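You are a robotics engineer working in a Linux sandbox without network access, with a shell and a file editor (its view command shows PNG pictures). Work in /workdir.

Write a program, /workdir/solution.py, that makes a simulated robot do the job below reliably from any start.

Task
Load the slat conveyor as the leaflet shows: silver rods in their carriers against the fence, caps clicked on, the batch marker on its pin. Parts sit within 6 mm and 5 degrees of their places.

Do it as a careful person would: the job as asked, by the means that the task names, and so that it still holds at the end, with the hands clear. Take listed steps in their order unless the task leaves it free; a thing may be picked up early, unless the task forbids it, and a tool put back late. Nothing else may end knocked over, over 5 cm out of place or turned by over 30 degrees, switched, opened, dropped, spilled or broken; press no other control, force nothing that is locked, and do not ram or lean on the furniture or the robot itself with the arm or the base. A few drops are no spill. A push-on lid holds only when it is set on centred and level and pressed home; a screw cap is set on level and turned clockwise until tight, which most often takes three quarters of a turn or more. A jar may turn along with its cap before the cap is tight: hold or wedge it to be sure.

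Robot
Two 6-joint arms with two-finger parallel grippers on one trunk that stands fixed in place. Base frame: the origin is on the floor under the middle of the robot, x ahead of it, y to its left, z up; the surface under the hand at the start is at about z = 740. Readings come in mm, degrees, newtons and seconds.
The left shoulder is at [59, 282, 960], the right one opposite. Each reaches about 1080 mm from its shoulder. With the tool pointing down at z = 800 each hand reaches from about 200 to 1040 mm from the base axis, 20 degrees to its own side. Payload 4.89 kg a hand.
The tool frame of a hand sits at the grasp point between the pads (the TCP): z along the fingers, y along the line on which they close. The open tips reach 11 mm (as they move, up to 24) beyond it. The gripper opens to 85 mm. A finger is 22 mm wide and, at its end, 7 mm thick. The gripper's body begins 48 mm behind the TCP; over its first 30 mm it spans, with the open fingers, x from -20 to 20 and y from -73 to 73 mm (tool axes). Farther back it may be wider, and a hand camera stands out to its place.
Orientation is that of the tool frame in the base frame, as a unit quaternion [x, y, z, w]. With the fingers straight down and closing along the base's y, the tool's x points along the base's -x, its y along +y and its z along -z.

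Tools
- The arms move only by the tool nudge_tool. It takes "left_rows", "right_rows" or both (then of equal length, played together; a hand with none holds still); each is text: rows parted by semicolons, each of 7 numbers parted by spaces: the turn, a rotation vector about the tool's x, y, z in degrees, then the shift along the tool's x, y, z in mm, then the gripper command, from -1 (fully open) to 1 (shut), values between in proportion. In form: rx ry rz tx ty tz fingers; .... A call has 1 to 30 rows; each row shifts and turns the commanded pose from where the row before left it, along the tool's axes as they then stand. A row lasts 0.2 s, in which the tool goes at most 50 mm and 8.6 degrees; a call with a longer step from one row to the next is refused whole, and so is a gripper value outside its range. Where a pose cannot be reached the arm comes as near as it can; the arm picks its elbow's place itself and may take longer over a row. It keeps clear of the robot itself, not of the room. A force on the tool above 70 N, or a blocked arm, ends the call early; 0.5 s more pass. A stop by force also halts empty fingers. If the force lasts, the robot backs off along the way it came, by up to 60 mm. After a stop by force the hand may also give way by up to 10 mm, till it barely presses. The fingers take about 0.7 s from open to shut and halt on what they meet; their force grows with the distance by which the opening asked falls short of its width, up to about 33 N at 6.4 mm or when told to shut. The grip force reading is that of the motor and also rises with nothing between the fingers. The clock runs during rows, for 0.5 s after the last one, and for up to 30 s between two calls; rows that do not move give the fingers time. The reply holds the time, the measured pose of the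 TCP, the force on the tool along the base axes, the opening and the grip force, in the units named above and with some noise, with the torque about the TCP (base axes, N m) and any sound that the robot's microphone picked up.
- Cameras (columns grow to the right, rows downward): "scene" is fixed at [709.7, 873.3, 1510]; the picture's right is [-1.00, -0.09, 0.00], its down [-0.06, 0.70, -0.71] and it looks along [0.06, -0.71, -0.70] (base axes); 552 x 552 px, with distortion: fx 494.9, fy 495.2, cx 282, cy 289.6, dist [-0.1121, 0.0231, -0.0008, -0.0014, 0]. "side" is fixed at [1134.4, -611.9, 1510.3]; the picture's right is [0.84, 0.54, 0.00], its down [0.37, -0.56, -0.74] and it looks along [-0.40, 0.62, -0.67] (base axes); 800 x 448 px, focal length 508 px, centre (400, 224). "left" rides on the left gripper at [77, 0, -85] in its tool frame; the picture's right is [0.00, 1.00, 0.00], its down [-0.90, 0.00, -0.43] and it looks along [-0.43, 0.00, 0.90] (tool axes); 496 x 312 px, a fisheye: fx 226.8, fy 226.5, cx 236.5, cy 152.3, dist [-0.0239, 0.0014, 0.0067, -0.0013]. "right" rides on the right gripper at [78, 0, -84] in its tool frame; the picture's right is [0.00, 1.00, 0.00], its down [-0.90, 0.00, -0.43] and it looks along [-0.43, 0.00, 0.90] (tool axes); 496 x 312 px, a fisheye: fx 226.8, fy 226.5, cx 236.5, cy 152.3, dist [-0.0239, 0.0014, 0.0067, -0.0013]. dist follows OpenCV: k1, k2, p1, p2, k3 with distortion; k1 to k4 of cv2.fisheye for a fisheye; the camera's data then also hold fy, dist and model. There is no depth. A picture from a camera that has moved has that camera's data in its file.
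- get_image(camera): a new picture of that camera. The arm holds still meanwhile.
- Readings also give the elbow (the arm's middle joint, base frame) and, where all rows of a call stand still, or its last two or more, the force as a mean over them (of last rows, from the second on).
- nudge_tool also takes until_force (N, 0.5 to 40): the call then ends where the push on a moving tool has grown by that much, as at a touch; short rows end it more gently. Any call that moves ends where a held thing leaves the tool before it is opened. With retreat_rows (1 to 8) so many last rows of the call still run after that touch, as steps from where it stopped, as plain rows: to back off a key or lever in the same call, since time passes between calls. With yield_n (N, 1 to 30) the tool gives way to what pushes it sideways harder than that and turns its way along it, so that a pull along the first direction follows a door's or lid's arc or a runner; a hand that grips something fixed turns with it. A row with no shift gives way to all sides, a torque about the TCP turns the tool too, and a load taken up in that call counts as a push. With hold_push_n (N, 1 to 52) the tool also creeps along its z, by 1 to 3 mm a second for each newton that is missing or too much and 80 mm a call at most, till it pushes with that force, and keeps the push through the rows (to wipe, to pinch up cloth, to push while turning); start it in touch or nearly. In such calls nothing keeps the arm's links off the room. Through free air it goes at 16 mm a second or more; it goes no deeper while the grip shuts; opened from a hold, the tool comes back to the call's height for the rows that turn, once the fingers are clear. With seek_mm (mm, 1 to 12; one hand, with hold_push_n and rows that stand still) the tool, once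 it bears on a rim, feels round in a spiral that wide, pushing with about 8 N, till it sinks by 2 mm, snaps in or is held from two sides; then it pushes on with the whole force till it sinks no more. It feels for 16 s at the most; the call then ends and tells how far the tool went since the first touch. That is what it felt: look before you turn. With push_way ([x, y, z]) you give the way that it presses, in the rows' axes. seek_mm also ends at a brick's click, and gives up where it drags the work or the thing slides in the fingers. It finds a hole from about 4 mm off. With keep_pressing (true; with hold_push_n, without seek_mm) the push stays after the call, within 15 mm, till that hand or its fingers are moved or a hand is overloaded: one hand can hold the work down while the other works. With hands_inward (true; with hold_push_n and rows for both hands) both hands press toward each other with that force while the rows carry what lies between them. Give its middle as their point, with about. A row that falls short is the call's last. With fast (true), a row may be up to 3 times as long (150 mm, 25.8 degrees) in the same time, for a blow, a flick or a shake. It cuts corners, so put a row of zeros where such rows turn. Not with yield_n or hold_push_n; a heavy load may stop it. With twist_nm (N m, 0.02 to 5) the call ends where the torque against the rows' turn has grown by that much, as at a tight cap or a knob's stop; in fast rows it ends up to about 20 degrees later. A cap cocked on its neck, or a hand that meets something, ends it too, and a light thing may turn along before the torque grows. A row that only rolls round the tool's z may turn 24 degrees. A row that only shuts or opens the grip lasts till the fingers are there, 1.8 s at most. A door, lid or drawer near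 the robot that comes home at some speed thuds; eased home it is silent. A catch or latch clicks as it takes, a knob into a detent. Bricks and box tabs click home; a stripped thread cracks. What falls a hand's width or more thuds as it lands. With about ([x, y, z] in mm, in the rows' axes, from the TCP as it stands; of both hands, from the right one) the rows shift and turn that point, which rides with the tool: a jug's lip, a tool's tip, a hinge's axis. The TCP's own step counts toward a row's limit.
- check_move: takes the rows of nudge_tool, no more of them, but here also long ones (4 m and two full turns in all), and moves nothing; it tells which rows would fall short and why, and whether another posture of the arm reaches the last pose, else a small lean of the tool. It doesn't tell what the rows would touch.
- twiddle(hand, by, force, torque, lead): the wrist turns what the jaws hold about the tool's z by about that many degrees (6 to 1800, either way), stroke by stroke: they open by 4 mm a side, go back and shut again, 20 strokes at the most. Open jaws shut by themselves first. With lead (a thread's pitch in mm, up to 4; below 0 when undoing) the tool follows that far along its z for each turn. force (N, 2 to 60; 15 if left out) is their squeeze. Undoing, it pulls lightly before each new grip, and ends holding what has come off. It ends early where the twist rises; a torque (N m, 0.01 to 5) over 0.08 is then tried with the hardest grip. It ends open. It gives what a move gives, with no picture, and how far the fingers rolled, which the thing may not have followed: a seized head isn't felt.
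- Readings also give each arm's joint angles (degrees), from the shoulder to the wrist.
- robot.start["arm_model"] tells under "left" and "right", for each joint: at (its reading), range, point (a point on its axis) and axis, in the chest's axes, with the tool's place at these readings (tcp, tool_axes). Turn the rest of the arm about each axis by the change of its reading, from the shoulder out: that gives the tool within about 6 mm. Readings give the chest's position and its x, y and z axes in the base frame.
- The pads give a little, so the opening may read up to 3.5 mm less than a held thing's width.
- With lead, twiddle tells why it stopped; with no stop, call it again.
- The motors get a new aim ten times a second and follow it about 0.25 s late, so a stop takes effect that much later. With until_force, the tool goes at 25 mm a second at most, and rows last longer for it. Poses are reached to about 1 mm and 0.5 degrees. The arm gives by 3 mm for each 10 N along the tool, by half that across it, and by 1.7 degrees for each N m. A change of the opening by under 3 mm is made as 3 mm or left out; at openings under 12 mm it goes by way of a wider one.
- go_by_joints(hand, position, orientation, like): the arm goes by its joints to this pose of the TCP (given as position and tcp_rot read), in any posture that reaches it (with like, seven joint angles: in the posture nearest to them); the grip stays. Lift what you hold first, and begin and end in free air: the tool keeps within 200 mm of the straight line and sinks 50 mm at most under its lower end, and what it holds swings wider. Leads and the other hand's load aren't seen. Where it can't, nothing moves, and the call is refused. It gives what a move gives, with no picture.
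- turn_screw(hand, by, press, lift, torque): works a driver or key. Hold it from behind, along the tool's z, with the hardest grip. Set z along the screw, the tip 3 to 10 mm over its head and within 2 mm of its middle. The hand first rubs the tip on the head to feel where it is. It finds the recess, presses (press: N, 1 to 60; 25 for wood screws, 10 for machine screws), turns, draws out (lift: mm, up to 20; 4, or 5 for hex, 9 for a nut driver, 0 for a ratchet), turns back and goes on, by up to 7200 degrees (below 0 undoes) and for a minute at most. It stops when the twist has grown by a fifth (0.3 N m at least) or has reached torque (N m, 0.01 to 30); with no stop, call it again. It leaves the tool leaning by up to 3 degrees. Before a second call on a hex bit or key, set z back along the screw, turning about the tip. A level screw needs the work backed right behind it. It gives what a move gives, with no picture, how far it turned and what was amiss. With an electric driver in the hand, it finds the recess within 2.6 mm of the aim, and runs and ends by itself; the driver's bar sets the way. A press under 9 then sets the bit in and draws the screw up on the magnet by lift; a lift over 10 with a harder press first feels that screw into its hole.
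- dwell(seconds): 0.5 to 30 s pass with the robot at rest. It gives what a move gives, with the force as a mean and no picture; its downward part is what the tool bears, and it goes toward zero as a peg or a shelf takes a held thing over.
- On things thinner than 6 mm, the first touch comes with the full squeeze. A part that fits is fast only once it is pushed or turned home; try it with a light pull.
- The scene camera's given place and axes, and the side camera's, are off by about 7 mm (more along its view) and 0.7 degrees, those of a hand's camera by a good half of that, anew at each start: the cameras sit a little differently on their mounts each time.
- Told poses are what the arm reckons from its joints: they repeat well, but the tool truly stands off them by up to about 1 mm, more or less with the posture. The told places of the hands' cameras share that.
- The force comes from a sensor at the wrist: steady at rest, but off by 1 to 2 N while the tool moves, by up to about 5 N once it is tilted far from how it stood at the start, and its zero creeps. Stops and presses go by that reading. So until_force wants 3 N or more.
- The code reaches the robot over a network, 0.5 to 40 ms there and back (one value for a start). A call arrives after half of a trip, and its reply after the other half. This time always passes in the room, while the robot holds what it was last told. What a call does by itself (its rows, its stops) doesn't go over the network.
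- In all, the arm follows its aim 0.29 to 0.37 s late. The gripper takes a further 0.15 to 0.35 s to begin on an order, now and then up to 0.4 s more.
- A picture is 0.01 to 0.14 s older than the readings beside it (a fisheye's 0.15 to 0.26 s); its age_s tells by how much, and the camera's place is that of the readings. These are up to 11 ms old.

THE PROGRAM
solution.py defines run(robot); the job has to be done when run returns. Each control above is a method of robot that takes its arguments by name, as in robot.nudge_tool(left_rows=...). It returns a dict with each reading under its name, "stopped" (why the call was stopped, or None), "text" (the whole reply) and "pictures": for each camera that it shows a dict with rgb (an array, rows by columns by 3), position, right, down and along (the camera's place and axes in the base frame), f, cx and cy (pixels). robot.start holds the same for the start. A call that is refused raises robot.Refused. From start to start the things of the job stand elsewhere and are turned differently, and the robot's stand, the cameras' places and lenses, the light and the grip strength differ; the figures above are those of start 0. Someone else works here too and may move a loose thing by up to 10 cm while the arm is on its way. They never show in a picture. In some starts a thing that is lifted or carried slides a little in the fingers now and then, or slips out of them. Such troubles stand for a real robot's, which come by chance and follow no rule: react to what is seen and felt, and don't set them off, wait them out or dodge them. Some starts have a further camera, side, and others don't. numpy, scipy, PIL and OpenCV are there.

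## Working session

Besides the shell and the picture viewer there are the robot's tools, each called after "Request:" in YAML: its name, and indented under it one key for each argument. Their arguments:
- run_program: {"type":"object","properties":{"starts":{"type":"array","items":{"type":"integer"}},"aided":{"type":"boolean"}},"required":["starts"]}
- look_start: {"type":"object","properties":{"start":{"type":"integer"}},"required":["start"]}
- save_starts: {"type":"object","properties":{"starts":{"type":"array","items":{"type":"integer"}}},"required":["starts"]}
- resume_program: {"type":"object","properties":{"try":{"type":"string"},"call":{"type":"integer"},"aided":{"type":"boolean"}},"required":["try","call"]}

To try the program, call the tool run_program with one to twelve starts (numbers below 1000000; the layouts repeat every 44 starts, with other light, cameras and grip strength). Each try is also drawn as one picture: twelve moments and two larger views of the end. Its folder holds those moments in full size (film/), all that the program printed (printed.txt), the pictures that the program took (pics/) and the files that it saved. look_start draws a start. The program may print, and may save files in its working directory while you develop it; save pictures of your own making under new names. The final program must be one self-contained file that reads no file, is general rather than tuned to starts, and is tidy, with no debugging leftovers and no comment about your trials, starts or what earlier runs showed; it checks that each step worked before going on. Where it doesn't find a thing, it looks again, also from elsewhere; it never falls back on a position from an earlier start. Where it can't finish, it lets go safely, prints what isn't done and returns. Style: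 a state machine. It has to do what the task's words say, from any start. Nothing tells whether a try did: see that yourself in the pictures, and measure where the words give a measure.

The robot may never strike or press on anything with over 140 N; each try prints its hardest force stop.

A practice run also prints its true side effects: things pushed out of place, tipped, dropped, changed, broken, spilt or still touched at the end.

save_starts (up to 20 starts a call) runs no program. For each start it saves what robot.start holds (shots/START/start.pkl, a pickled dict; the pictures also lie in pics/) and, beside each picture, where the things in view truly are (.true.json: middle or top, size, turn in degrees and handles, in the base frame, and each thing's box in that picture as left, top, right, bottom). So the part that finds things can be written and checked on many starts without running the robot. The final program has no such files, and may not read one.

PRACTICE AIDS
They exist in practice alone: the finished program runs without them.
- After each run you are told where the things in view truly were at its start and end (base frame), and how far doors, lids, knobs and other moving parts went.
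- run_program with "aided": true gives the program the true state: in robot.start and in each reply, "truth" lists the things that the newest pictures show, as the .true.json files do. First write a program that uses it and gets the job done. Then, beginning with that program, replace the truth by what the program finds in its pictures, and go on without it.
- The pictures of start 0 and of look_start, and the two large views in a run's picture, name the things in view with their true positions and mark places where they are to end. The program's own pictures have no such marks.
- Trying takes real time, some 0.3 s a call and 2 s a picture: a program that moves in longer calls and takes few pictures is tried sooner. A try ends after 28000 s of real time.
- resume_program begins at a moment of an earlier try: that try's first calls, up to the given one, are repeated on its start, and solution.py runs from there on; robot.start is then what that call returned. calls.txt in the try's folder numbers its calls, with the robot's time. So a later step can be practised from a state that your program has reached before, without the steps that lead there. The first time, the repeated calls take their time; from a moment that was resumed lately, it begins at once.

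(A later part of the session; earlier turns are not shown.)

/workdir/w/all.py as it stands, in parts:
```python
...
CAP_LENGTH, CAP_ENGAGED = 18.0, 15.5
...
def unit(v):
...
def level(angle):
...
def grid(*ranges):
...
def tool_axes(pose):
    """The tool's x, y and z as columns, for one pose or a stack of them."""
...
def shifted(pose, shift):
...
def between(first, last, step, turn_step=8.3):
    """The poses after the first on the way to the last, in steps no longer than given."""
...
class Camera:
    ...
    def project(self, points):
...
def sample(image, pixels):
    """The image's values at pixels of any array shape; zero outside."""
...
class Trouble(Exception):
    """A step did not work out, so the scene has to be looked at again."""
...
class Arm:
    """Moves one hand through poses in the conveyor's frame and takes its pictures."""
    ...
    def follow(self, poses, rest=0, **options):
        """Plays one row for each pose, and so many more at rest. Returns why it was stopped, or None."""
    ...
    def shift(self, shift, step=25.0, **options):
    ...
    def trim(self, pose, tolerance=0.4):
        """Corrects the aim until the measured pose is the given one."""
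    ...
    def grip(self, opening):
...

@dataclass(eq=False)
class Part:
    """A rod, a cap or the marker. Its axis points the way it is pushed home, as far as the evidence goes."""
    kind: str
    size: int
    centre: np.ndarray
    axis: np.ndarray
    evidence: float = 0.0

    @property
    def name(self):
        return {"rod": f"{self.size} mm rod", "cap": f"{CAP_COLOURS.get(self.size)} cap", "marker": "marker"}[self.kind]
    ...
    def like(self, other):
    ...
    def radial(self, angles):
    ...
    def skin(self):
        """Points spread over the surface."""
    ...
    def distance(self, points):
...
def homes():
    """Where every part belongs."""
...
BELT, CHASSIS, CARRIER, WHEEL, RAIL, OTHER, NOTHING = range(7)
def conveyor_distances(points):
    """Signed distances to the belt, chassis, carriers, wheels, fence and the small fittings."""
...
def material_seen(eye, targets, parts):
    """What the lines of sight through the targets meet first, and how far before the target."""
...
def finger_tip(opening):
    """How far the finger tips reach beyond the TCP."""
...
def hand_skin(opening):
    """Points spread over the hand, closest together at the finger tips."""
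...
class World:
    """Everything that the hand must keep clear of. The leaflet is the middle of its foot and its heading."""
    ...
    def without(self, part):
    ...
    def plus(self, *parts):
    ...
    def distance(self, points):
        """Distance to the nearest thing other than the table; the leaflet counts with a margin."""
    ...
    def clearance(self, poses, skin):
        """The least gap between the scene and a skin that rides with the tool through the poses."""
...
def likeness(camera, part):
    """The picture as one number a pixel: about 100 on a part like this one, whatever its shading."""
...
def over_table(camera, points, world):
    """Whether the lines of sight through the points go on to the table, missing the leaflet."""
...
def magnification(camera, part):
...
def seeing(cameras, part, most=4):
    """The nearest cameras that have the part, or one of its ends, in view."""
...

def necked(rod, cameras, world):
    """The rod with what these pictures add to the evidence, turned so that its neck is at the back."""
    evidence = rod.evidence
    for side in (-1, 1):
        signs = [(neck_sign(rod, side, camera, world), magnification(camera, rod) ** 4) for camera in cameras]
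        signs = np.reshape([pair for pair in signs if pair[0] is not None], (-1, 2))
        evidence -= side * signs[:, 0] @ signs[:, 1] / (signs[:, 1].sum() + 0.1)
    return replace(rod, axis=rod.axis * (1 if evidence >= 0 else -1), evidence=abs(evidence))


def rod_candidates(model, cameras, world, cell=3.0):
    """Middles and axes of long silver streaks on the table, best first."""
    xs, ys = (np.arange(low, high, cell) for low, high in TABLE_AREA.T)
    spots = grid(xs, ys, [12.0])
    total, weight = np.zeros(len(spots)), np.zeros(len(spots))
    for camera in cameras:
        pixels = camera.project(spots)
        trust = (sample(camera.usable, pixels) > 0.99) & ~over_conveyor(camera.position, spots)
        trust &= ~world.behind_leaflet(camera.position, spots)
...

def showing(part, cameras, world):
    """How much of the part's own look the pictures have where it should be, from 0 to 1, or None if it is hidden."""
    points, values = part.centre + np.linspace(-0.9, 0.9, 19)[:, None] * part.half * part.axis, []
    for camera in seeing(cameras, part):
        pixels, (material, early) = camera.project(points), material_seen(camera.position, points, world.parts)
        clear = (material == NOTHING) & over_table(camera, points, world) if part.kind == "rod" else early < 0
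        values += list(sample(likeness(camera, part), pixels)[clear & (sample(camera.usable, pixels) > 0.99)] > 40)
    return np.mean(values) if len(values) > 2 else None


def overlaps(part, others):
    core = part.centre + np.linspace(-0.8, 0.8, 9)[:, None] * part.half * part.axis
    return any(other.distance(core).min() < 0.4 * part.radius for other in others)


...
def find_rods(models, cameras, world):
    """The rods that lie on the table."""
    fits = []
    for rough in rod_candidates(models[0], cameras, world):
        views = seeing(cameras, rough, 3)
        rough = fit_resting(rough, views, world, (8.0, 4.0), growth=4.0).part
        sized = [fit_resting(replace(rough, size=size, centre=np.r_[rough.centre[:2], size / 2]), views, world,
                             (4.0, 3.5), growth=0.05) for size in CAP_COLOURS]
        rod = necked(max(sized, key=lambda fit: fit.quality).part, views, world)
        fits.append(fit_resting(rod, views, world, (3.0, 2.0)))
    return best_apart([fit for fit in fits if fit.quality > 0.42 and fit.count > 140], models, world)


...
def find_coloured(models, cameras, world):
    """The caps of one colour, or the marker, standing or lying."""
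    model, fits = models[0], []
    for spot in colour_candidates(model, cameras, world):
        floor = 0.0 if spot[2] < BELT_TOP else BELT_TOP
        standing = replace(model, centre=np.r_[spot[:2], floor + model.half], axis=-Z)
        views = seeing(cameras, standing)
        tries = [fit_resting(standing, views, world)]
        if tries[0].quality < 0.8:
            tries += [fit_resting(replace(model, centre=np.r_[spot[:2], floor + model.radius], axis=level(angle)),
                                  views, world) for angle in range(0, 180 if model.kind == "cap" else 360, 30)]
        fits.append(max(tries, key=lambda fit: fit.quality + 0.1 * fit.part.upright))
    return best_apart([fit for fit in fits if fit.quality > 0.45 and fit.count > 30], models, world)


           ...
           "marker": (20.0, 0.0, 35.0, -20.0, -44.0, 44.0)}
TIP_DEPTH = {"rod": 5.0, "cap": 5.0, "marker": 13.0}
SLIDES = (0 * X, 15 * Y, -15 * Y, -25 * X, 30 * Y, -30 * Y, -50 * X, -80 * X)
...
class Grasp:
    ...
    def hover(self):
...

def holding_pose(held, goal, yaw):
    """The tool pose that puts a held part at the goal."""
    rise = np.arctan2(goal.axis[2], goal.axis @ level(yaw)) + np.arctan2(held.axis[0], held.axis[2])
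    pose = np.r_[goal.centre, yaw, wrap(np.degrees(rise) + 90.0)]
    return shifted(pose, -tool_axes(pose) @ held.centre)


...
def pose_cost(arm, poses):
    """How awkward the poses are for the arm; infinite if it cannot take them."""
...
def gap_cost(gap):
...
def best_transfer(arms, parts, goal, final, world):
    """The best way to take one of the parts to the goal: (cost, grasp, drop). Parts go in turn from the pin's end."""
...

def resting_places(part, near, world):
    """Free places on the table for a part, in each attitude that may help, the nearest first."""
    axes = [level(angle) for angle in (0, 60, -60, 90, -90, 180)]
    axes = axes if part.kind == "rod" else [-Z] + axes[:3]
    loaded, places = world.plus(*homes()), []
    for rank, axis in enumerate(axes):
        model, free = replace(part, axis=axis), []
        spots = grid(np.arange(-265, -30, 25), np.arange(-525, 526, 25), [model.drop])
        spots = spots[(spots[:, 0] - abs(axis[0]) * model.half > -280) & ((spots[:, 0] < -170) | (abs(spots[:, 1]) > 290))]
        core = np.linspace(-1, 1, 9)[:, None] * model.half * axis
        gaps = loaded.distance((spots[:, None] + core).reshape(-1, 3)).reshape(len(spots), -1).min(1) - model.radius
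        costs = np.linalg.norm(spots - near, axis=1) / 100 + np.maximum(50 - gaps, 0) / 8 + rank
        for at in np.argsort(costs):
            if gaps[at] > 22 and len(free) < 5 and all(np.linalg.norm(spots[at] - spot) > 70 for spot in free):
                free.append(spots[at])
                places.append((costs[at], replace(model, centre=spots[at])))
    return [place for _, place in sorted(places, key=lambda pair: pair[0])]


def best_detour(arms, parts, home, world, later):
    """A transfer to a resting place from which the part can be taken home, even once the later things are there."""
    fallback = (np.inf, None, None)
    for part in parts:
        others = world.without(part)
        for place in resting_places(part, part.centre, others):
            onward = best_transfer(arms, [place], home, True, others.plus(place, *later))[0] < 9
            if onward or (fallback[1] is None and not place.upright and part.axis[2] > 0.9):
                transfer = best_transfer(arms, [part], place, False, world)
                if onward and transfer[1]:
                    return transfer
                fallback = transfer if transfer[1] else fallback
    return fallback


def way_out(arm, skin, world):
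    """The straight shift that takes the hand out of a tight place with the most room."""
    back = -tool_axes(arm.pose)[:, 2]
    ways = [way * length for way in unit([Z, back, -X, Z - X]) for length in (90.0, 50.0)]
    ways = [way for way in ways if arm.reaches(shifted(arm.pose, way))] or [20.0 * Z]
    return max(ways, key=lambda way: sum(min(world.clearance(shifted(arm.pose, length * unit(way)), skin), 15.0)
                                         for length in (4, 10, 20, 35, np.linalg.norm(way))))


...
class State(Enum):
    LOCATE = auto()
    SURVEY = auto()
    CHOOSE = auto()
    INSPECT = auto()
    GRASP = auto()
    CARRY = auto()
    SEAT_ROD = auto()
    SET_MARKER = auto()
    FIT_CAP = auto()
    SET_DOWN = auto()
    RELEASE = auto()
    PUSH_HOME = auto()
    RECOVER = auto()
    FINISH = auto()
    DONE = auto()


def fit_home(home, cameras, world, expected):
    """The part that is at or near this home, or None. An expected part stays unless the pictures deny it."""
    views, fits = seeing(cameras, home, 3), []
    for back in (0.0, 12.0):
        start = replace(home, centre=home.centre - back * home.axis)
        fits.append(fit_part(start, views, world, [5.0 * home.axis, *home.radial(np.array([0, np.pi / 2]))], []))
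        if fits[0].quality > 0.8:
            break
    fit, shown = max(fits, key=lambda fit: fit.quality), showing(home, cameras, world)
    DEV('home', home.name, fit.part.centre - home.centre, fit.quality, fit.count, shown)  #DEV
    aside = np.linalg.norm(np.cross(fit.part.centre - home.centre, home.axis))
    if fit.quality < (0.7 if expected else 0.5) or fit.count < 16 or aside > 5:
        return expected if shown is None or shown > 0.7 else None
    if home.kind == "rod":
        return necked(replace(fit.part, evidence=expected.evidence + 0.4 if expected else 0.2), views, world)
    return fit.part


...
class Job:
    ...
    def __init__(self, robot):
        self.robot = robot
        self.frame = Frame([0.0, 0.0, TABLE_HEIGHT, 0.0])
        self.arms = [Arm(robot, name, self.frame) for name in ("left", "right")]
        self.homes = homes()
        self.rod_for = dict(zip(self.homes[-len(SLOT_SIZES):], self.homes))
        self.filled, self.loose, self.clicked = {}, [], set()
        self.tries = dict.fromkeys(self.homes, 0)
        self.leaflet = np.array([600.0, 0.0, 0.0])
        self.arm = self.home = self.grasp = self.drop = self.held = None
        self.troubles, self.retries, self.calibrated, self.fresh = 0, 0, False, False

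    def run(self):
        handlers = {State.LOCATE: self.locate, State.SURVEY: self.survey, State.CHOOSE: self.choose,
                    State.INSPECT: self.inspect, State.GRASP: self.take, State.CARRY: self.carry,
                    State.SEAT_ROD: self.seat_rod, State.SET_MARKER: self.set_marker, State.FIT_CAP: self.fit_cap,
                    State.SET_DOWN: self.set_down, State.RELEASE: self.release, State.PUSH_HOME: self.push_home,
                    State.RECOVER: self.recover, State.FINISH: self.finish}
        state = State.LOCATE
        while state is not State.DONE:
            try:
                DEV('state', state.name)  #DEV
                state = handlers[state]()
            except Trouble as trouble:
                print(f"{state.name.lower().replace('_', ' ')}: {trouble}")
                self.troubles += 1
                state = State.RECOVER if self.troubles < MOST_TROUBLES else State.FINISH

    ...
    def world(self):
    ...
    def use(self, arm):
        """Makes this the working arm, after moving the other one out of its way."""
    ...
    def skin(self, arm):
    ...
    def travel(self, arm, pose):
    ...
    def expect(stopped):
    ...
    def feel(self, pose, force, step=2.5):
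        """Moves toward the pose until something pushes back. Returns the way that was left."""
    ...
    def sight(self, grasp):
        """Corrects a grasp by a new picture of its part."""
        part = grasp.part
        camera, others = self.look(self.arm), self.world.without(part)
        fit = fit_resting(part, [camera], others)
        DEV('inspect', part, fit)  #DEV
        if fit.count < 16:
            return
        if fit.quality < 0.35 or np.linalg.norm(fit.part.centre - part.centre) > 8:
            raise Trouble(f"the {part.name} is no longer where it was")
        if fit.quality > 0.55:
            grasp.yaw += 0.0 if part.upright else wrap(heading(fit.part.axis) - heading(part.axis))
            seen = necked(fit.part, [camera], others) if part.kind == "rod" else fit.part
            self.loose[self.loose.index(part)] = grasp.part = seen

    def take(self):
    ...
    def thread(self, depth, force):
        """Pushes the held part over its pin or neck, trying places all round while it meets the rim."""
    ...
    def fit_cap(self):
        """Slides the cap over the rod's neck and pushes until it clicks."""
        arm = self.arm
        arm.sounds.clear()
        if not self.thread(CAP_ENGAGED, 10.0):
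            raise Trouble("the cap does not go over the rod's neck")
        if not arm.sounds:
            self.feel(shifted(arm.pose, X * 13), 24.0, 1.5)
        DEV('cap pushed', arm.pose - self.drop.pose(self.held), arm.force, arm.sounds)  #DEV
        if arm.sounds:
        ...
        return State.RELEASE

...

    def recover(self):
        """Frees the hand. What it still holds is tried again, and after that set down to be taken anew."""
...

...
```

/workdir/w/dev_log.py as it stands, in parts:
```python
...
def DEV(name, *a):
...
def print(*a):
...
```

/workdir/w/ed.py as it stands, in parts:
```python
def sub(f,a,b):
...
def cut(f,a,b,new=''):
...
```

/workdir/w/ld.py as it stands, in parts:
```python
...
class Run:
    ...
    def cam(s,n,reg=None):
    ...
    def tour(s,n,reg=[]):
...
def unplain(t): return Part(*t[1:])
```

```bash
cd /workdir/w; cat dev_log.py ed.py ld.py pv.py a2.py a3.py h2.py m2.py; ls; ls ../runs | tail -30
```

```text
# ================= development wrapper (not part of the final file)
import pickle as _pickle, time as _time, traceback as _tb
np.set_printoptions(precision=1, suppress=True, linewidth=250)
_L = None
_print = print


def _fmt(x):
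    if isinstance(x, Part): return '%s@%s^%s' % (x.name, x.centre, np.round(x.axis, 2).tolist())
    if isinstance(x, Fit): return 'fit(%s q%.2f n%d)' % (_fmt(x.part), x.quality, x.count)
    if isinstance(x, Drop): return 'drop(%s y%.0f %s)' % (_fmt(x.goal), x.yaw, x.final)
    if isinstance(x, float): return '%.2f' % x
    if isinstance(x, list): return '[' + ', '.join(map(_fmt, x)) + ']'
    return str(x)


def _plain(x):
    if isinstance(x, Part): return ('part', x.kind, x.size, x.centre.copy(), x.axis.copy(), x.evidence)
    if isinstance(x, Fit): return ('fit', _plain(x.part), x.quality, x.count)
    if isinstance(x, Drop): return ('drop', _plain(x.goal), x.yaw, x.final)
    if isinstance(x, list): return [_plain(v) for v in x]
    return x


def DEV(name, *a):
    if _L:
        _L._t.write('%d t%.0f %s %s\n' % (_L.n, _L.t, name, ' '.join(map(_fmt, a)))); _L._t.flush()
        _pickle.dump(('note', name, [_plain(v) for v in a]), _L._f)


def print(*a):
    DEV('PRINT', *a); _print('[%d]' % (_L.n if _L else 0), *[str(v)[:150] for v in a])


class _Logged:
    def __init__(s, robot):
        s._r = robot; s.start = robot.start; s.Refused = robot.Refused
        s._f = open('log.pkl', 'wb'); s._t = open('dev.txt', 'w'); s.n = 0; s.t = 0
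        _pickle.dump(('start', {}, dict(robot.start)), s._f)

    def __getattr__(s, name):
        def call(**kw):
            r = getattr(s._r, name)(**kw); s.n += 1; s.t = r.get('time', s.t)
            _pickle.dump((name, kw, dict(r)), s._f); s._f.flush()
            if r.get('stopped') and 'as much as was asked' not in r['stopped']: DEV('STOP', r['stopped'])
            if r.get('heard'): DEV('heard', r['heard'])
            return r
        return call


def run(robot):
    global _L
    _L = _Logged(robot)
    job = Job(_L)
    try:
        job.run()
    except Exception:
        DEV('CRASH', _tb.format_exc()); _print(_tb.format_exc()[-700:])
    DEV('end', [a.mount for a in job.arms], job.frame.place)
    _L._f.flush()
def sub(f,a,b):
    s=open(f).read(); assert s.count(a)>=1,(f,a); open(f,'w').write(s.replace(a,b))
def cut(f,a,b,new=''):
    s=open(f).read(); i=s.index(a); j=s.index(b,i) if b else len(s); open(f,'w').write(s[:i]+new+s[j:])
f1,f2,f3,f4,f5,f6,f7=['/workdir/w/src/'+n for n in('s1_basics.py','s2_arm.py','s3_solids.py','s4_conveyor.py','s5_parts.py','s6_planning.py','s7_job.py')]
import pickle,numpy as np,sys,glob,time,cv2,os
np.set_printoptions(precision=2,suppress=True,linewidth=200)
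import types
S=types.ModuleType('S');sys.modules['S']=S
exec(compile(''.join(open(f).read() for f in sorted(glob.glob('/workdir/w/src/s*.py'))),'/workdir/w/all.py','exec'),S.__dict__)
open('/workdir/w/all.py','w').write(''.join(open(f).read() for f in sorted(glob.glob('/workdir/w/src/s*.py'))))
S.DEV=lambda *a:None
from S import *
from mont import mont
def load(run):
    out=[];f=open(f'/workdir/runs/{run}/log.pkl','rb')
    while True:
        try: out.append(pickle.load(f))
        except EOFError: return out
def shots_of(L):
    out=[];last=L[0][2]
    for n,kw,r in L:
        if n=='get_image' and kw['camera'] in('left','right'):
            h=kw['camera'];out.append((h,Camera(r['pictures'][h]),np.array(last[h+'_position']),Rotation.from_quat(last[h+'_tcp_rot']).as_matrix(),last[h+'_width'],r.get('truth')))
        elif n!='note' and 'left_position' in r: last=r
    return out
def big(c,k=2): return cv2.resize(c.rgb[:,:,::-1],None,fx=k,fy=k,interpolation=cv2.INTER_CUBIC)
def dots(im,uv,col,k=2,r=1):
    for p in np.reshape(uv,(-1,2)): cv2.circle(im,tuple(int(v) for v in np.round((p+.5)*k-.5)),r,col,-1)
STARTS=[0,1,2,4,6,7,9,10,12,14,15,16]
def true_part(x,f):
    n=x['name'];c=(np.array(x['centre'],float)-f.origin)@f.axes
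    t=np.radians(x['tilt']);up=(level(x['yaw']-90)*np.sin(t)+Z*np.cos(t))@f.axes
    if 'silver' in n: return Part('rod',int(x['size'][0]),c,-up)
    if 'cap' in n: return Part('cap',int(x['size'][0])-2,c,-up)
    if 'marker' in n: return Part('marker',28,c,-up)
def survey(i):
    L=load(f'008_start{i}');place,m,ps,lf=pickle.load(open('/workdir/w/cal.pkl','rb'))[i];f=Frame(place)
    cams=[];T={}
    for (h,c,p,R,w,tr),(cp,ca) in zip(shots_of(L),ps):
        c=c.placed(cp,ca);hide_hand(c,*f.from_base(p,R),w,3);cams.append(c)
        for x in tr: T[x['name'],tuple(x['centre'])]=x
    return f,cams,[p for p in (true_part(x,f) for x in T.values()) if p],lf
class Run:
    def __init__(s,run):
        s.A=load(run);s.L=[x for x in s.A if x[0]!='note'];s.notes=[];n=-1
        for x in s.A:
            if x[0]=='note': s.notes.append((n,x[1],x[2]))
            else: n+=1
        e=[x for x in s.notes if x[1]=='end'][-1][2];s.mounts=dict(zip(('left','right'),e[0]));s.f=Frame(e[1])
        s.leaflet=[x for x in s.notes if x[1]=='stock'][0][2][1]
    def truth(s,n): return [p for p in (true_part(x,s.f) for x in s.L[n][2]['truth']) if p]
    def cam(s,n,reg=None):
        h=s.L[n][1]['camera'];c=Camera(s.L[n][2]['pictures'][h]).nudged(s.mounts[h]).within(s.f)
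        m=n
        while h+'_position' not in s.L[m][2]: m-=1
        r=s.L[m][2];c.hand=s.f.from_base(np.array(r[h+'_position']),Rotation.from_quat(r[h+'_tcp_rot']).as_matrix())
        hide_hand(c,*c.hand,r[h+'_width'],3.0)
        return c if reg is None else register(c,reg)
    def tour(s,n,reg=[]):
        "cameras of the survey that ended at call n"
        a=max(m for m,k,v in s.notes if m<n and k=='state' and v[0]=='SURVEY')
        return [s.cam(m,reg) for m in range(a,n+1) if s.L[m][0]=='get_image' and s.L[m][1]['camera']!='scene']
def unplain(t): return Part(*t[1:])
# usage: pv.py run cols scale call...  -> m1.png
from ld import *
L=[x for x in load(sys.argv[1]) if x[0]!='note'];ims=[];lab=[]
for n in map(int,sys.argv[4:]):
    while L[n][0]!='get_image': n-=1
    ims.append(list(L[n][2]['pictures'].values())[0]['rgb'][:,:,::-1].copy());lab.append(n)
mont(ims,int(sys.argv[2]),'/workdir/w/m1.png',float(sys.argv[3]),lab)
# usage: a2.py run first last  -> per call: hand pose in conveyor frame, width, force, truth of things near the hand
from ld import *
A=load(sys.argv[1]);L=[x for x in A if x[0]!='note']
f=Frame([x for x in A if x[0]=='note' and x[1]=='calibrated'][-1][2][0])
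key=sys.argv[4] if len(sys.argv)>4 else ''
for n in range(int(sys.argv[2]),int(sys.argv[3])+1):
    nm,kw,r=L[n]
    if nm=='get_image':
        print(n,'image',kw['camera'],['%s %s^%s'%(p.name,p.centre.round(1),p.axis.round(2)) for p in (true_part(x,f) for x in r.get('truth',[])) if p and key in p.name]);continue
    k=[k for k in kw if 'rows' in k][0];h=k[:-5]
    p,R=f.from_base(np.array(r[h+'_position']),Rotation.from_quat(r[h+'_tcp_rot']).as_matrix())
    print(n,h,len(kw[k].split(';')),'t',r['time'],p.round(1),'z',R[:,2].round(2),'w',r[h+'_width'],'g',r[h+'_gripper_force'],'F',r[h+'_force'],r['stopped'],r.get('heard'),'truth' in r and len(r['truth']))
# usage: a3.py run...  -> every change in the true place of a part that is not in a hand, and in-hand changes
from ld import *
for run in sys.argv[1:]:
    A=load(run);L=[x for x in A if x[0]!='note']
    f=Frame([x for x in A if x[0]=='note' and x[1]=='calibrated'][-1][2][0])
    print('==',run)
    prev=None
    for n,(nm,kw,r) in enumerate(L):
        if 'truth' not in r: continue
        P=[p for p in (true_part(x,f) for x in r['truth']) if p]
        if prev is None: prev=[]
        for p in P:
            if not any(q.like(p) and np.linalg.norm(q.centre-p.centre)<2.5 and q.axis@p.axis>0.99 for q in prev):
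                home=any(h.like(p) and np.linalg.norm(h.centre-p.centre)<4.5 and h.axis@p.axis>.99 for h in homes())
                if n>30 and not home and p.centre[2]<125 and not(p.kind=='cap' and abs(p.centre[2]-104)<6 and p.centre[0]<-125): print(n,nm,p.name,p.centre.round(1),p.axis.round(2))
                prev.append(p)
from ld import *
for run in sys.argv[1:]:
    R=Run(run)
    st=[(n,v) for n,k,v in R.notes if k=='stock']
    for n,v in st[1:][:1]+st[1:][-1:]:
        H=[h for h in homes() if any(h.like(unplain(p)) and np.linalg.norm(h.centre-p[3])<6 for p in v[3])]
        cams=R.tour(n,H)
        print(run,n,' '.join('%s%s'%('+' if any(np.linalg.norm(x.centre-h.centre)<1 for x in H) else '-',(lambda s:s if s is None else '%.2f'%s)(showing(h,cams,World(R.leaflet,[x for x in H if np.linalg.norm(x.centre-h.centre)>1])))) for h in homes()))
from ld import *
D=pickle.load(open('mouth.pkl','rb'))
def feat(d,mode,ro,ri,hi,lo):
    rgb=d[5];col=CAP_COLOURS[d[2]]
    v=rgb.max(-1) if mode=='max' else rgb@np.array(CHANNELS[col]) if mode=='col' else rgb.max(-1)-0.5*rgb.min(-1)
    r=np.linspace(.1,1,19)
    return np.log((np.percentile(v[r<=ro+1e-6],hi)+10)/(max(np.percentile(v[r<=ri+1e-6],lo),0)+10))
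for mode in('max','col','mix'):
  for ro,ri,hi,lo in((.9,.7,92,15),(.85,.65,92,15),(.9,.6,88,25)):
    F=np.array([(d[0],d[1],d[3],d[4],feat(d,mode,ro,ri,hi,lo)) for d in D])
    print(mode,ro,ri,hi,lo,end=': ')
    for near in (1,0):
        m=(F[:,3]*F[:,2]>0.8)==near
        for op in (0,1):
            for up in (1,0):
                x=F[m&(F[:,0]==op)&(F[:,1]==up),4]
                print('%s%s%s(%d) %s'%('FN'[near],'CO'[op],'LU'[up],len(x),np.percentile(x,[0,10] if op else [95,100]) if len(x) else ''),end=' ')
    print()
a1.py
a2.py
a3.py
a4.py
a5.py
a6.py
a7.py
all.py
base.py
base2.py
build.sh
c1.py
cal.pkl
coll.py
conv.npy
d0.npy
dev_log.py
ed.py
ex1.py
ex2.py
ex3.py
ex4.py
ex5.py
exp_flip.py
fit0.pkl
geo.py
h1.py
h2.py
ld.py
m1.png
m1.py
m2.png
m2.py
mont.py
mouth.pkl
n1.py
p1.py
pv.py
q1.py
r1.py
r2.py
r3.py
sh.py
src
t1.py
t2.py
t3.py
t4.py
t5.py
t6.py
t7.py
t8.py
v1.py
v2.py
v3.py
v4.py
v5.py
v6.py
008_start7
008_start9
009_start0
010_start1
010_start2
010_start3
010_start4
010_start5
010_start6
010_start7
010_start9
011_start1
011_start10
011_start11
011_start12
011_start13
011_start14
011_start15
011_start16
011_start17
011_start18
011_start8
011_start9
012_start44
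012_start46
012_start50
012_start57
013_start103
013_start88
013_start94
```

View /workdir/start0/pics/000_scene.png

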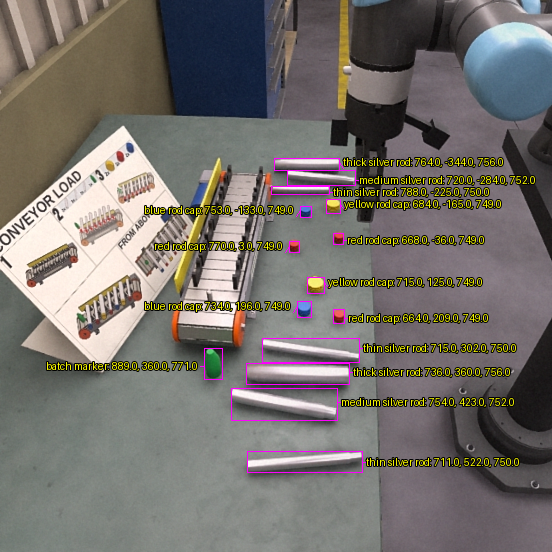

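```bash
cd /workdir/w; cat exp_flip.py m1.py; cat ../runs/011_start11/dev.txt | cut -c1-220 | grep -n -i "PRINT\|stock\|STOP" | cut -c1-400 | head
```

```text
class Job(Job):
    def finish(self):
        return State.DONE

    def choose(self):
        if not hasattr(self, 'todo'):
            caps = [max([p for p in self.loose if p.kind == 'cap' and p.size == s], key=lambda p: -p.centre[0]) for s in (20, 25, 32)]
            self.todo = [(c, 0) for c in caps]; self.last = None; self.done = []; self.stage = 0
        if self.last is not None:
            cap = self.loose[-1]; cap.centre[2] = cap.drop; self.done.append(cap); self.last = None
            for k, yaw in enumerate((180, 150, -180, -150) if self.stage == 0 else (0, 0, 90, 0)):
                yaw = yaw + (heading(cap.axis) if self.stage == 0 else 0)
                pitch = (25, 10, 25, 10)[k] if self.stage == 0 else (-22, 0, -32, 25)[k]
                pose = np.r_[cap.centre + Z * (60 if self.stage == 0 else 100) - level(yaw) * (40 if self.stage == 0 else 0), yaw, pitch]
                if self.arm.reaches(pose) and self.world.clearance(pose, hand_skin(85.0)) > 8:
                    self.arm.grip(85.0)
                    try: self.travel(self.arm, pose); self.look(self.arm); DEV('peek', cap)
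                    except Trouble: pass
        if not self.todo:
            self.tour(VIEWS); DEV('label', self.done)
            if self.stage == 1: return State.FINISH
            self.stage = 1; self.todo = [(c, 1) for c in self.done]; self.done = []
        cap, stage = self.todo.pop(0)
        cap = min([p for p in self.loose if p.like(cap)], key=lambda p: np.linalg.norm(p.centre - cap.centre))
        self.home = next(h for h in self.homes if h.like(cap))
        others = self.world.without(cap)
        for place in resting_places(cap, cap.centre, others):
            if place.upright == bool(stage):
                if stage: place.axis = Z; place.centre = place.centre + 4 * Z
                cost, self.grasp, self.drop = best_transfer(self.arms, [cap], place, False, self.world)
                if self.grasp:
                    self.last = cap
                    return State.INSPECT
        print('no way', cap.name, stage)
        return State.CHOOSE
from ld import *
D=[]
def add(run,cap,cams,W,tag):
    fit=fit_resting(cap,cams,W)
    if fit.quality<0.6: print('bad fit',run,cap.name,tag,fit.quality,fit.count);return
    for c in cams:
        s=np.sign((c.position-cap.centre)@cap.axis);face=fit.part.centre+s*cap.half*fit.part.axis
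        facing=abs(unit(c.position-face)@fit.part.axis)
        if facing<0.4: continue
        ring=fit.part.radial(np.arange(24)*np.pi/12);pts=face+np.linspace(0.1,1,19)[:,None,None]*cap.radius*ring
        uv=c.project(pts)
        if sample(c.usable,uv).min()<.99 or material_seen(c.position,pts[15,::4],W.parts)[1].max()>0: continue
        D.append((s>0,cap.upright,cap.size,facing,magnification(c,cap),sample(c.rgb.astype(np.float32),uv),run,tag))
for run in sorted(glob.glob('/workdir/runs/01[23]_*')):
    run=os.path.basename(run);R=Run(run)
    for n,k,v in R.notes:
        if k in('peek','label'):
            for cap in ([unplain(v[0])] if k=='peek' else [unplain(p) for p in v[0]]):
                T=[p for m in range(n-(0 if k=='peek' else 25),n+1) for p in R.truth(m) if p.like(cap)]
                if not T: continue
                t=min(T,key=lambda p:np.linalg.norm(p.centre-cap.centre))
                if np.linalg.norm(t.centre-cap.centre)>30 or t.upright!=cap.upright: continue
                cap.centre=np.r_[t.centre[:2],cap.drop]
                cams=[R.cam(n)] if k=='peek' else seeing([R.cam(m,[]) for m in range(n-26,n+1) if R.L[m][0]=='get_image'],cap)
                add(run,cap,cams,World(R.leaflet),(k,n))
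for run in sorted(glob.glob('/workdir/runs/011_*')):
    run=os.path.basename(run);R=Run(run)
    n,k,v=[x for x in R.notes if x[1]=='stock'][0];cams=R.tour(n);P=[unplain(p) for p in v[2]]
    for cap in P:
        if cap.kind=='cap': add(run,cap,seeing(cams,cap),World(R.leaflet,[p for p in P if p is not cap]),('s',n))
    for n,k,v in R.notes:
        if k=='inspect' and v[0][1]=='cap' and v[0][4][2]<-.9 and v[1][2]>.6: add(run,unplain(v[1][1]),[R.cam(n)],World(R.leaflet),('i',n))
pickle.dump(D,open('mouth.pkl','wb'));print(len(D))
4:28 t47 stock [909.1 100.2 740.1  -0.1] [104.4 -82.4  21. ] [25 mm rod@[-128.  -334.2   12.5]^[0.99, 0.11, 0.0], 20 mm rod@[-125.3 -248.6   10. ]^[-0.93, 0.37, 0.0], 20 mm rod@[-151.4  217.9   10. ]^[1.0, 0.01, 0.0], 32 m
13:40 t89 STOP stopped in row 23 (left hand): the held thing left the tool; the commanded pose is now the measured one
14:40 t89 PRINT carry: a move ended early (stopped in row 23 (left hand): the held thing left the tool; the commanded pose is now the measured one)
18:70 t140 stock [909.1 100.2 740.1  -0.1] [104.4 -82.4  21. ] [25 mm rod@[-154.4  379.4   12.5]^[0.99, 0.13, 0.0], 20 mm rod@[-151.7  217.8   10. ]^[1.0, 0.01, 0.0], 20 mm rod@[-124.2  455.6   10. ]^[1.0, -0.04, 0.0], 32 m
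139:292 t520 STOP stopped in row 3 (left hand): it sank and bears again, or is held from two sides; the commanded pose is now the measured one
163:stopped in row 3 (left hand): it sank and bears again, or is held from two sides; the commanded pose is now the measured one
177:315 t558 STOP stopped in row 3 (left hand): it sank and bears again, or is held from two sides; the commanded pose is now the measured one
201:stopped in row 3 (left hand): it sank and bears again, or is held from two sides; the commanded pose is now the measured one
213:330 t582 STOP stopped in row 9 (left hand): the held thing left the tool; the commanded pose is now the measured one
214:330 t582 PRINT grasp: a move ended early (stopped in row 9 (left hand): the held thing left the tool; the commanded pose is now the measured one)
```

```bash
cd /workdir/w; cat > e.py <<'EOF'
from ed import *
cut(f5,'def showing(','def overlaps(','''def showing(part, cameras, world):
    """How much of the part's own look the pictures have where it should be, from 0 to 1, or None if it is hidden."""
    core, values = part.centre + np.linspace(-0.8, 0.8, 17)[:, None] * part.half * part.axis, []
    for camera in seeing(cameras, part):
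        toward = np.cross(np.cross(part.axis, camera.position - part.centre), part.axis)
        points = core + (part.radius - 2.0) * unit(toward)
        pixels, (material, early) = camera.project(points), material_seen(camera.position, points, world.parts)
        clear = (material == NOTHING) & over_table(camera, points, world) if part.kind == "rod" else early < 4.0
        values += list(sample(likeness(camera, part), pixels)[clear & (sample(camera.usable, pixels) > 0.99)] > 40)
    return np.mean(values) if len(values) > 2 else None


''')
cut(f5,'def necked(','def rod_candidates(','''def mouth_sign(cap, side, camera, world):
    """Above 0 if this end of the cap looks flat, below 0 if it looks hollow, None if it is hidden."""
    face = cap.centre + side * cap.half * cap.axis
    rings = face + np.linspace(0.1, 0.9, 17)[:, None, None] * cap.radius * cap.radial(np.arange(24) * np.pi / 12)
    pixels = camera.project(rings)
    if side * unit(camera.position - face) @ cap.axis < 0.4 or sample(camera.usable, pixels).min() < 0.99 or \\
            material_seen(camera.position, rings[-1, ::4], world.parts)[1].max() > 0:
        return None
    rgb = sample(camera.rgb, pixels).astype(float)
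    colour = rgb.max(-1) - 0.5 * rgb.min(-1) + 10.0
    return np.clip((0.16 - np.log(np.percentile(colour, 88) / np.percentile(colour[:11], 25))) / 0.1, -1.5, 1.0)


def weighed(part, evidence):
    """The part with more evidence for its axis, turned round if the sum is against it."""
    evidence += part.evidence
    return replace(part, axis=part.axis * (1 if evidence >= 0 else -1), evidence=abs(evidence))


def oriented(part, cameras, world):
    """The part with what these pictures tell of its back end: a rod's neck, or a cap's closed face."""
    judge, evidence = {"rod": neck_sign, "cap": mouth_sign}.get(part.kind), 0.0
    for side in (-1, 1) if judge else ():
        signs = [(judge(part, side, camera, world), magnification(camera, part) ** 4) for camera in cameras]
        signs = np.reshape([pair for pair in signs if pair[0] is not None], (-1, 2))
        evidence -= side * signs[:, 0] @ signs[:, 1] / (signs[:, 1].sum() + 0.1)
    return weighed(part, evidence)


''')
sub(f5,'rod = necked(','rod = oriented(')
sub(f5,'''        fits.append(max(tries, key=lambda fit: fit.quality + 0.1 * fit.part.upright))
''','''        fit = max(tries, key=lambda fit: fit.quality + 0.1 * fit.part.upright)
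        fits.append(replace(fit, part=oriented(replace(fit.part, evidence=0.6 * fit.part.upright), views, world)))
''')
sub(f7,'return necked(replace','return oriented(replace')
sub(f7,'''            seen = necked(fit.part, [camera], others) if part.kind == "rod" else fit.part
            self.loose[self.loose.index(part)] = grasp.part = seen
''','''            self.loose[self.loose.index(part)] = grasp.part = oriented(fit.part, [camera], others)
''')
EOF
python3 e.py; python3 h2.py 011_start1 011_start12 011_start11 010_start5
cat > m3.py <<'EOF'
from ld import *
# in-hand, survey and inspect mouth signs on natural runs; single-view showing after release
out={'hold':[],'survey':[],'inspect':[],'show':[]}
for run in sorted(glob.glob('/workdir/runs/011_*')):
    run=os.path.basename(run);R=Run(run);W=World(R.leaflet)
    n,k,v=[x for x in R.notes if x[1]=='stock'][0];cams=R.tour(n);P=[unplain(p) for p in v[2]]
    for cap in P:
        if cap.kind=='cap':
            o=oriented(replace(cap,evidence=0),seeing(cams,cap),World(R.leaflet,[p for p in P if p is not cap]));out['survey'].append(o.evidence*np.sign(-o.axis[2]))
    for n,k,v in R.notes:
        if k=='hold' and v[0][1]=='cap' and v[1][2]>.5:
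            cap=unplain(v[1][1]);c=R.cam(n,[]);out['hold'].append(mouth_sign(cap,-1,c,W))
        if k=='inspect' and v[0][1]=='cap' and v[0][4][2]<-.9 and v[1][2]>.6:
            out['inspect'].append(mouth_sign(unplain(v[1][1]),-1,R.cam(n),W))
        if k=='home' and R.L[n][0]=='get_image' and R.L[n-2][0]!='get_image' and R.L[n-4][0]!='get_image' and 'rod' not in v[0]:
            c=R.cam(n);h=min([h for h in homes() if h.name==v[0]],key=lambda h:np.linalg.norm(h.centre-c.hand[0]))
            out['show'].append(showing(h,[c],World(R.leaflet,homes()[:7])))
for k,v in out.items(): print(k,len(v),'None',sum(x is None for x in v),np.percentile([x for x in v if x is not None] or [0],[0,2,10,50,100]))
EOF
python3 m3.py
```

```text
011_start1 412 +1.00 +None +None +1.00 +1.00 +1.00 +1.00 +1.00 +1.00 +1.00 +1.00 +1.00 +1.00 +1.00 +1.00
011_start1 412 +1.00 +None +None +1.00 +1.00 +1.00 +1.00 +1.00 +1.00 +1.00 +1.00 +1.00 +1.00 +1.00 +1.00
011_start12 468 +1.00 +1.00 +0.62 +1.00 +1.00 +1.00 +1.00 +1.00 +0.99 +1.00 -0.13 +1.00 +1.00 +1.00 +1.00
011_start12 468 +1.00 +1.00 +0.62 +1.00 +1.00 +1.00 +1.00 +1.00 +0.99 +1.00 -0.13 +1.00 +1.00 +1.00 +1.00
011_start11 70 -0.10 -0.00 -0.14 -0.00 -0.20 -0.45 -0.23 -0.00 -0.00 -0.00 -0.00 -0.00 -0.00 -0.09 -0.31
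011_start11 511 +1.00 +1.00 +1.00 +1.00 +1.00 +1.00 +1.00 +0.98 +1.00 +1.00 +1.00 +1.00 +1.00 +1.00 -0.00
010_start5 198 +1.00 +1.00 +1.00 +1.00 +1.00 -0.50 -0.21 -0.00 -0.00 -0.00 -0.00 -0.00 -0.00 -0.00 -0.12
010_start5 581 +1.00 +1.00 +1.00 +1.00 +1.00 +1.00 +1.00 +1.00 +1.00 +1.00 +1.00 +1.00 +1.00 +1.00 +1.00
hold 92 None 92 [0. 0. 0. 0. 0.]
survey 84 None 0 [0.7  0.77 0.84 0.89 0.97]
inspect 190 None 0 [-0.19  0.49  0.87  1.    1.  ]
show 95 None 0 [0. 1. 1. 1. 1.]
```

```bash
cd /workdir/w; cat > e.py <<'EOF'
from ed import *
cut(f6,'def resting_places(','def best_detour(','''def free_places(part, near, world):
    """Up to five free places on the table for a part in its present attitude, as (cost, part)."""
    spots = grid(np.arange(-265, -30, 25), np.arange(-525, 526, 25), [part.drop])
    spots = spots[(spots[:, 0] - abs(part.axis[0]) * part.half > -280) & ((spots[:, 0] < -170) | (abs(spots[:, 1]) > 290))]
    cores = (spots[:, None] + np.linspace(-1, 1, 9)[:, None] * part.half * part.axis).reshape(-1, 3)
    gaps = world.plus(*homes()).distance(cores).reshape(len(spots), -1).min(1) - part.radius
    costs, places = np.linalg.norm(spots - near, axis=1) / 100 + np.maximum(50 - gaps, 0) / 8, []
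    for at in np.argsort(costs):
        if gaps[at] > 22 and len(places) < 5 and all(np.linalg.norm(spots[at] - p.centre) > 70 for _, p in places):
            places.append((costs[at], replace(part, centre=spots[at])))
    return places


def resting_places(part, near, world):
    """Free places on the table for a part, in each attitude that may help, the nearest first."""
    axes = [level(angle) for angle in (0, 60, -60, 180, 90, -90)]
    axes = axes if part.kind == "rod" else [-Z, *axes[:4], Z]
    places = [(cost + rank, place) for rank, axis in enumerate(axes)
              for cost, place in free_places(replace(part, axis=axis), near, world)]
    return [place for _, place in sorted(places, key=lambda pair: pair[0])]


''')
sub(f6,'def way_out(','''def nips(part):
    """Poses in which the fingers stand to either side of a part, however it lies, as (cost, pose, its width)."""
    for (j, pitch), yaw, share in itertools.product(enumerate(NIP_PITCHES), np.arange(-210.0, 211.0, 15.0),
                                                    (0.0,) if part.kind == "cap" else (0.0, -0.7, 0.7)):
        axes = tool_axes([0, 0, 0, yaw, pitch])
        skew = np.arcsin(min(1.0, abs(part.axis @ axes[:, 1])))
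        width = 2 * (part.radius * np.cos(skew) + (part.half if part.kind == "cap" else 14.0) * np.sin(skew))
        if part.kind == "cap" or skew < 0.5:
            tip = part.centre + share * part.half * part.axis + 5.0 * axes[:, 2]
            tip[2] = max(tip[2], 2.8 + 11.0 * abs(axes[2, 0]))
            pose = np.r_[tip - finger_tip(width) * axes[:, 2], yaw, pitch]
            yield 0.5 * j + abs(yaw) / 150 + abs(share) + 2 * np.sin(2 * skew), pose, width


def best_drag(arms, part, world):
    """The best way to draw a part that cannot be taken where it is to a free place, or None."""
    others, best = world.without(part), (np.inf, None)
    slides = [(place.centre - part.centre) * (1, 1, 0) for _, place in free_places(part, part.centre, others)]
    for (cost, pose, width), arm, play in itertools.product(sorted(nips(part), key=lambda nip: nip[0]), arms, (16, 8)):
        for away in (70 * Z, -70 * tool_axes(pose)[:, 2], -70 * X + 8 * Z):
            poses = np.array([shifted(pose, share * away) for share in (0.0, 0.2, 0.45, 1.0)])
            total = cost + 8 / play + pose_cost(arm, poses)
            if total < best[0]:
                total += gap_cost(world.clearance(poses, hand_skin(round(width + play))))
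            for slide in slides:
                if total < best[0]:
                    way = np.vstack([between(pose, shifted(pose, 0.1 * away), 15.0),
                                     between(shifted(pose, 0.1 * away), shifted(pose, slide), 15.0)])
                    if pose_cost(arm, way) < np.inf and others.clearance(way, hand_skin(round(width))) > 1.0:
                        best = (total, Drag(arm, width + play, poses[-1], pose, way))
    return best[1]


def way_out(''')
sub(f6,'def holding_pose(','''@dataclass
class Drag:
    """A way to draw a part out: the opening, the poses before and at the part, and those on the way with it."""
    arm: Arm
    opening: float
    hover: np.ndarray
    pose: np.ndarray
    way: np.ndarray


def holding_pose(''')
sub(f6,'TIP_DEPTH =','NIP_PITCHES = (0.0, 20.0, 40.0, -44.0, -64.0)\nTIP_DEPTH =')
sub(f7,'    PUSH_HOME = auto()\n','    PUSH_HOME = auto()\n    DRAW_OUT = auto()\n')
sub(f7,'''State.RECOVER: self.recover,''','''State.DRAW_OUT: self.draw_out, State.RECOVER: self.recover,''')
sub(f7,'self.arm = self.home = self.grasp = self.drop = self.held = None','self.arm = self.home = self.grasp = self.drop = self.drag = self.held = None')
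sub(f7,'''                if self.grasp:
                    return State.INSPECT
        return State.FINISH''','''                if self.grasp:
                    return State.INSPECT
                self.drag = next(filter(None, (best_drag(self.arms, part, self.world) for part in parts)), None)
                if self.drag:
                    return State.DRAW_OUT
        return State.FINISH''')
sub(f7,'''    def recover(self):''','''    def draw_out(self):
        """Nips a part that lies too close to other things to be taken, and draws it to a free place."""
        drag, arm = self.drag, self.drag.arm
        DEV('drag', arm.name, drag.opening, drag.hover, drag.pose, drag.way[-1])  #DEV
        self.tries[self.home] += 1
        self.fresh = False
        self.use(arm)
        arm.grip(drag.opening)
        self.travel(arm, drag.hover)
        arm.trim(drag.hover, 0.7)
        self.feel(drag.pose, 7.0, 5.0)
        if arm.grip(0.0) < 10.0:
            raise Trouble(f"the fingers missed the {self.home.name}")
        self.expect(arm.follow(drag.way))
        arm.grip(drag.opening)
        self.expect(arm.shift(60 * Z, 15.0))
        return State.SURVEY

    def recover(self):''')
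sub(f7,'''        if not self.thread(CAP_ENGAGED, 10.0):
''','''        if not self.thread(CAP_ENGAGED, 10.0):
            self.held = weighed(self.held, -1.3)
''')
EOF
python3 e.py; cat q1.py | head -30
cat > q2.py <<'EOF'
from ld import *
R=Run('011_start11');n,k,v=[x for x in R.notes if x[1]=='stock'][-1]
class Rb: start=R.L[0][2]
arms=[Arm(Rb,h,R.f) for h in('left','right')]
H=homes();rng=np.random.default_rng(int(sys.argv[1]))
cases=[Part('cap',20,np.array([-74,248,11.]),Y)]
for i in range(14):
    s=rng.choice([20,25,32]);a=[-Z,Z,level(rng.uniform(0,360)),level(rng.uniform(0,360)),Y][rng.integers(5)]
    p=Part('cap',s,np.zeros(3),a);p.centre=np.array([0,rng.uniform(-260,260),p.drop]);p.centre[0]=-62-p.radius-rng.choice([0,3,15,40])
    if conveyor_distances(p.skin()).min()>0: cases.append(p)
for p in cases:
    h=next(h for h in H[::-1] if h.like(p));W=World(R.leaflet,[x for x in H if x is not h]+[p]);t=time.time()
    c,g,d=best_transfer(arms,[p],h,True,W);s='direct %.1f'%c
    if c>9:
        c2,g2,d=best_detour(arms,[p],h,W,[]);s+=' detour %.1f'%c2
        if not g and not g2:
            t1=time.time();d=best_drag(arms,p,W);s+=' drag %s (%.1fs)'%(d and (d.arm.name,round(d.opening),d.pose,d.hover[:3]-d.pose[:3],d.way[-1,:2]),time.time()-t1)
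    print(p.size,p.centre,p.axis,s,'%.1fs'%(time.time()-t))
EOF
python3 q2.py 0
```

```text
from ld import *
import json
class R: pass
def setup(i):
    st=pickle.load(open(f'/workdir/shots/{i}/start.pkl','rb'));r=R();r.start=st
    cal=pickle.load(open('cal.pkl','rb'))
    cams=[Camera(p) for p in st['pictures'].values()]
    if i in cal: f=Frame(cal[i][0]);lf=cal[i][3]
    else:
        f=find_conveyor(cams);f=Frame([round((f.place[0]-8)/50)*50+8,round(f.place[1]/50)*50,740,0]);lf=find_leaflet([c.within(f) for c in cams])
    T={}
    for fn in glob.glob(f'/workdir/shots/{i}/pics/*.true.json'):
        for x in json.load(open(fn))['things']: T[x['name'],tuple(x['centre'])]=x
    P=[p for p in (true_part(x,f) for x in T.values()) if p]
    for p in P: p.centre[2]=p.drop
    return [Arm(r,n,f) for n in('left','right')],World(lf,P),f
if __name__=='__main__':
  for i in map(int,sys.argv[1:]):
    arms,W,f=setup(i);t=time.time();H=homes();loose=list(W.parts);out=[]
    print('start',i,f.place,len(loose))
    for cap in [p for p in loose if p.kind=='cap']:
        h=next(h for h in H if h.like(cap));later=H[:8]
        c=best_transfer(arms,[cap],h,True,World(W.leaflet,[p for p in W.parts if p.kind=='cap']+later))[0]
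        if c>6:
            c2,g,d=best_detour(arms,[cap],h,W,later);print('  relocate',cap.name,cap.centre,round(c,1),'->',d and d.goal.centre,round(c2,1))
            if g: loose.remove(cap);loose.append(d.goal);W=W.without(cap).plus(d.goal)
    for k,h in enumerate(H):
        for rep in range(3):
            ps=[p for p in loose if p.like(h)]
            if not ps: out.append('none');break
20 [-74. 248.  11.] [0. 1. 0.] direct inf detour inf drag ('left', 34, array([-86.63, 248.  ,  28.76,   0.  ,  40.  ]), array([-45.  ,   0.  ,  53.62]), array([-127.63,  300.  ])) (1.0s) 4.6s
32 [ -79.   -251.41   17.  ] [0.97 0.25 0.  ] direct 3.1 0.1s
32 [-94.    22.68  17.  ] [0. 1. 0.] direct inf detour inf drag ('left', 34, array([-107.65,   22.68,   31.14, -180.  ,  -44.  ]), array([-48.63,  -0.  ,  50.35]), array([-203.65,   25.  ])) (0.9s) 7.5s
20 [-113.     21.56    9.  ] [-0. -0. -1.] direct 3.2 0.7s
20 [ -73.   -195.37    9.  ] [0. 0. 1.] direct inf detour inf drag None (1.4s) 4.7s
32 [-82.   258.55  17.  ] [-0.75 -0.66  0.  ] direct inf detour inf drag ('left', 44, array([-87.67, 261.83,  35.  , -30.  ,  20.  ]), array([-20.73,  11.97,  65.78]), array([-145.67,  303.28])) (0.4s) 3.6s
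32 [-94.    97.99  17.  ] [0. 1. 0.] direct inf detour inf drag ('left', 34, array([-106.63,   97.99,   32.06,    0.  ,   40.  ]), array([-45.  ,   0.  ,  53.62]), array([-202.63,  100.  ])) (0.5s) 6.2s
25 [-90.5  -98.67  13.5 ] [0. 1. 0.] direct inf detour inf drag ('left', 34, array([-104.15,  -98.67,   28.18, -180.  ,  -44.  ]), array([-48.63,   0.  ,  50.35]), array([-203.65, -100.  ])) (1.4s) 7.2s
25 [-90.5  -73.95  13.5 ] [ 0.77 -0.64  0.  ] direct inf detour inf drag ('left', 48, array([-103.55,  -73.95,   27.56, -180.  ,  -44.  ]), array([-48.63,   0.  ,  50.35]), array([-203.05,  -75.  ])) (2.1s) 8.9s
25 [-78.5  -56.36  13.5 ] [-0.44  0.9   0.  ] direct inf detour inf drag ('left', 44, array([ -91.8 ,  -56.36,   27.81, -180.  ,  -44.  ]), array([-70.,   0.,   8.]), array([-203.3,  -50. ])) (2.1s) 8.4s
20 [ -76.   -216.31   11.  ] [0. 1. 0.] direct inf detour inf drag None (1.5s) 5.7s
32 [-119.   -229.54   17.  ] [0.07 1.   0.  ] direct 3.8 0.1s
20 [ -73.   -212.81   11.  ] [0. 1. 0.] direct inf detour inf drag None (1.4s) 5.6s
```

```bash
cd /workdir/w; cat > q3.py <<'EOF'
from ld import *
R=Run('011_start11')
class Rb: start=R.L[0][2]
arms=[Arm(Rb,h,R.f) for h in('left','right')]
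H=homes()
for p in (Part('cap',20,np.array([-76,-216,11.]),Y),Part('cap',20,np.array([-73,-195,9.]),-Z),Part('cap',20,np.array([-73,-50,11.]),Y)):
    W=World(R.leaflet,H[:-1]+[p]);out=[]
    for c,pose,w in nips(p):
        pc=[pose_cost(a,pose[None]) for a in arms]
        g=W.clearance(pose,hand_skin(round(w+8)))
        if min(pc)<np.inf and g>-2: out.append((round(g,1),pose,pc,round(p.distance(pose[:3]+hand_skin(round(w+8))@tool_axes(pose).T).min(),1)))
    print(p)
    for o in sorted(out,key=lambda o:-o[0])[:5]: print('  ',o)
EOF
python3 q3.py
```

```text
Part(kind='cap', size=20, centre=array([ -76., -216.,   11.]), axis=array([0., 1., 0.]), evidence=0.0)
   (np.float64(-0.3), array([ -89.65, -216.  ,   28.18, -180.  ,  -44.  ]), [np.float64(0.9711139532040818), inf], np.float64(4.0))
   (np.float64(-0.3), array([ -89.65, -216.  ,   28.18,  180.  ,  -44.  ]), [inf, 0.0], np.float64(4.0))
   (np.float64(-1.9), array([ -89.05, -219.5 ,   28.03, -165.  ,  -44.  ]), [np.float64(0.9944374955436952), inf], np.float64(4.5))
Part(kind='cap', size=20, centre=array([ -73., -195.,    9.]), axis=array([-0., -0., -1.]), evidence=0.0)
Part(kind='cap', size=20, centre=array([-73., -50.,  11.]), axis=array([0., 1., 0.]), evidence=0.0)
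```

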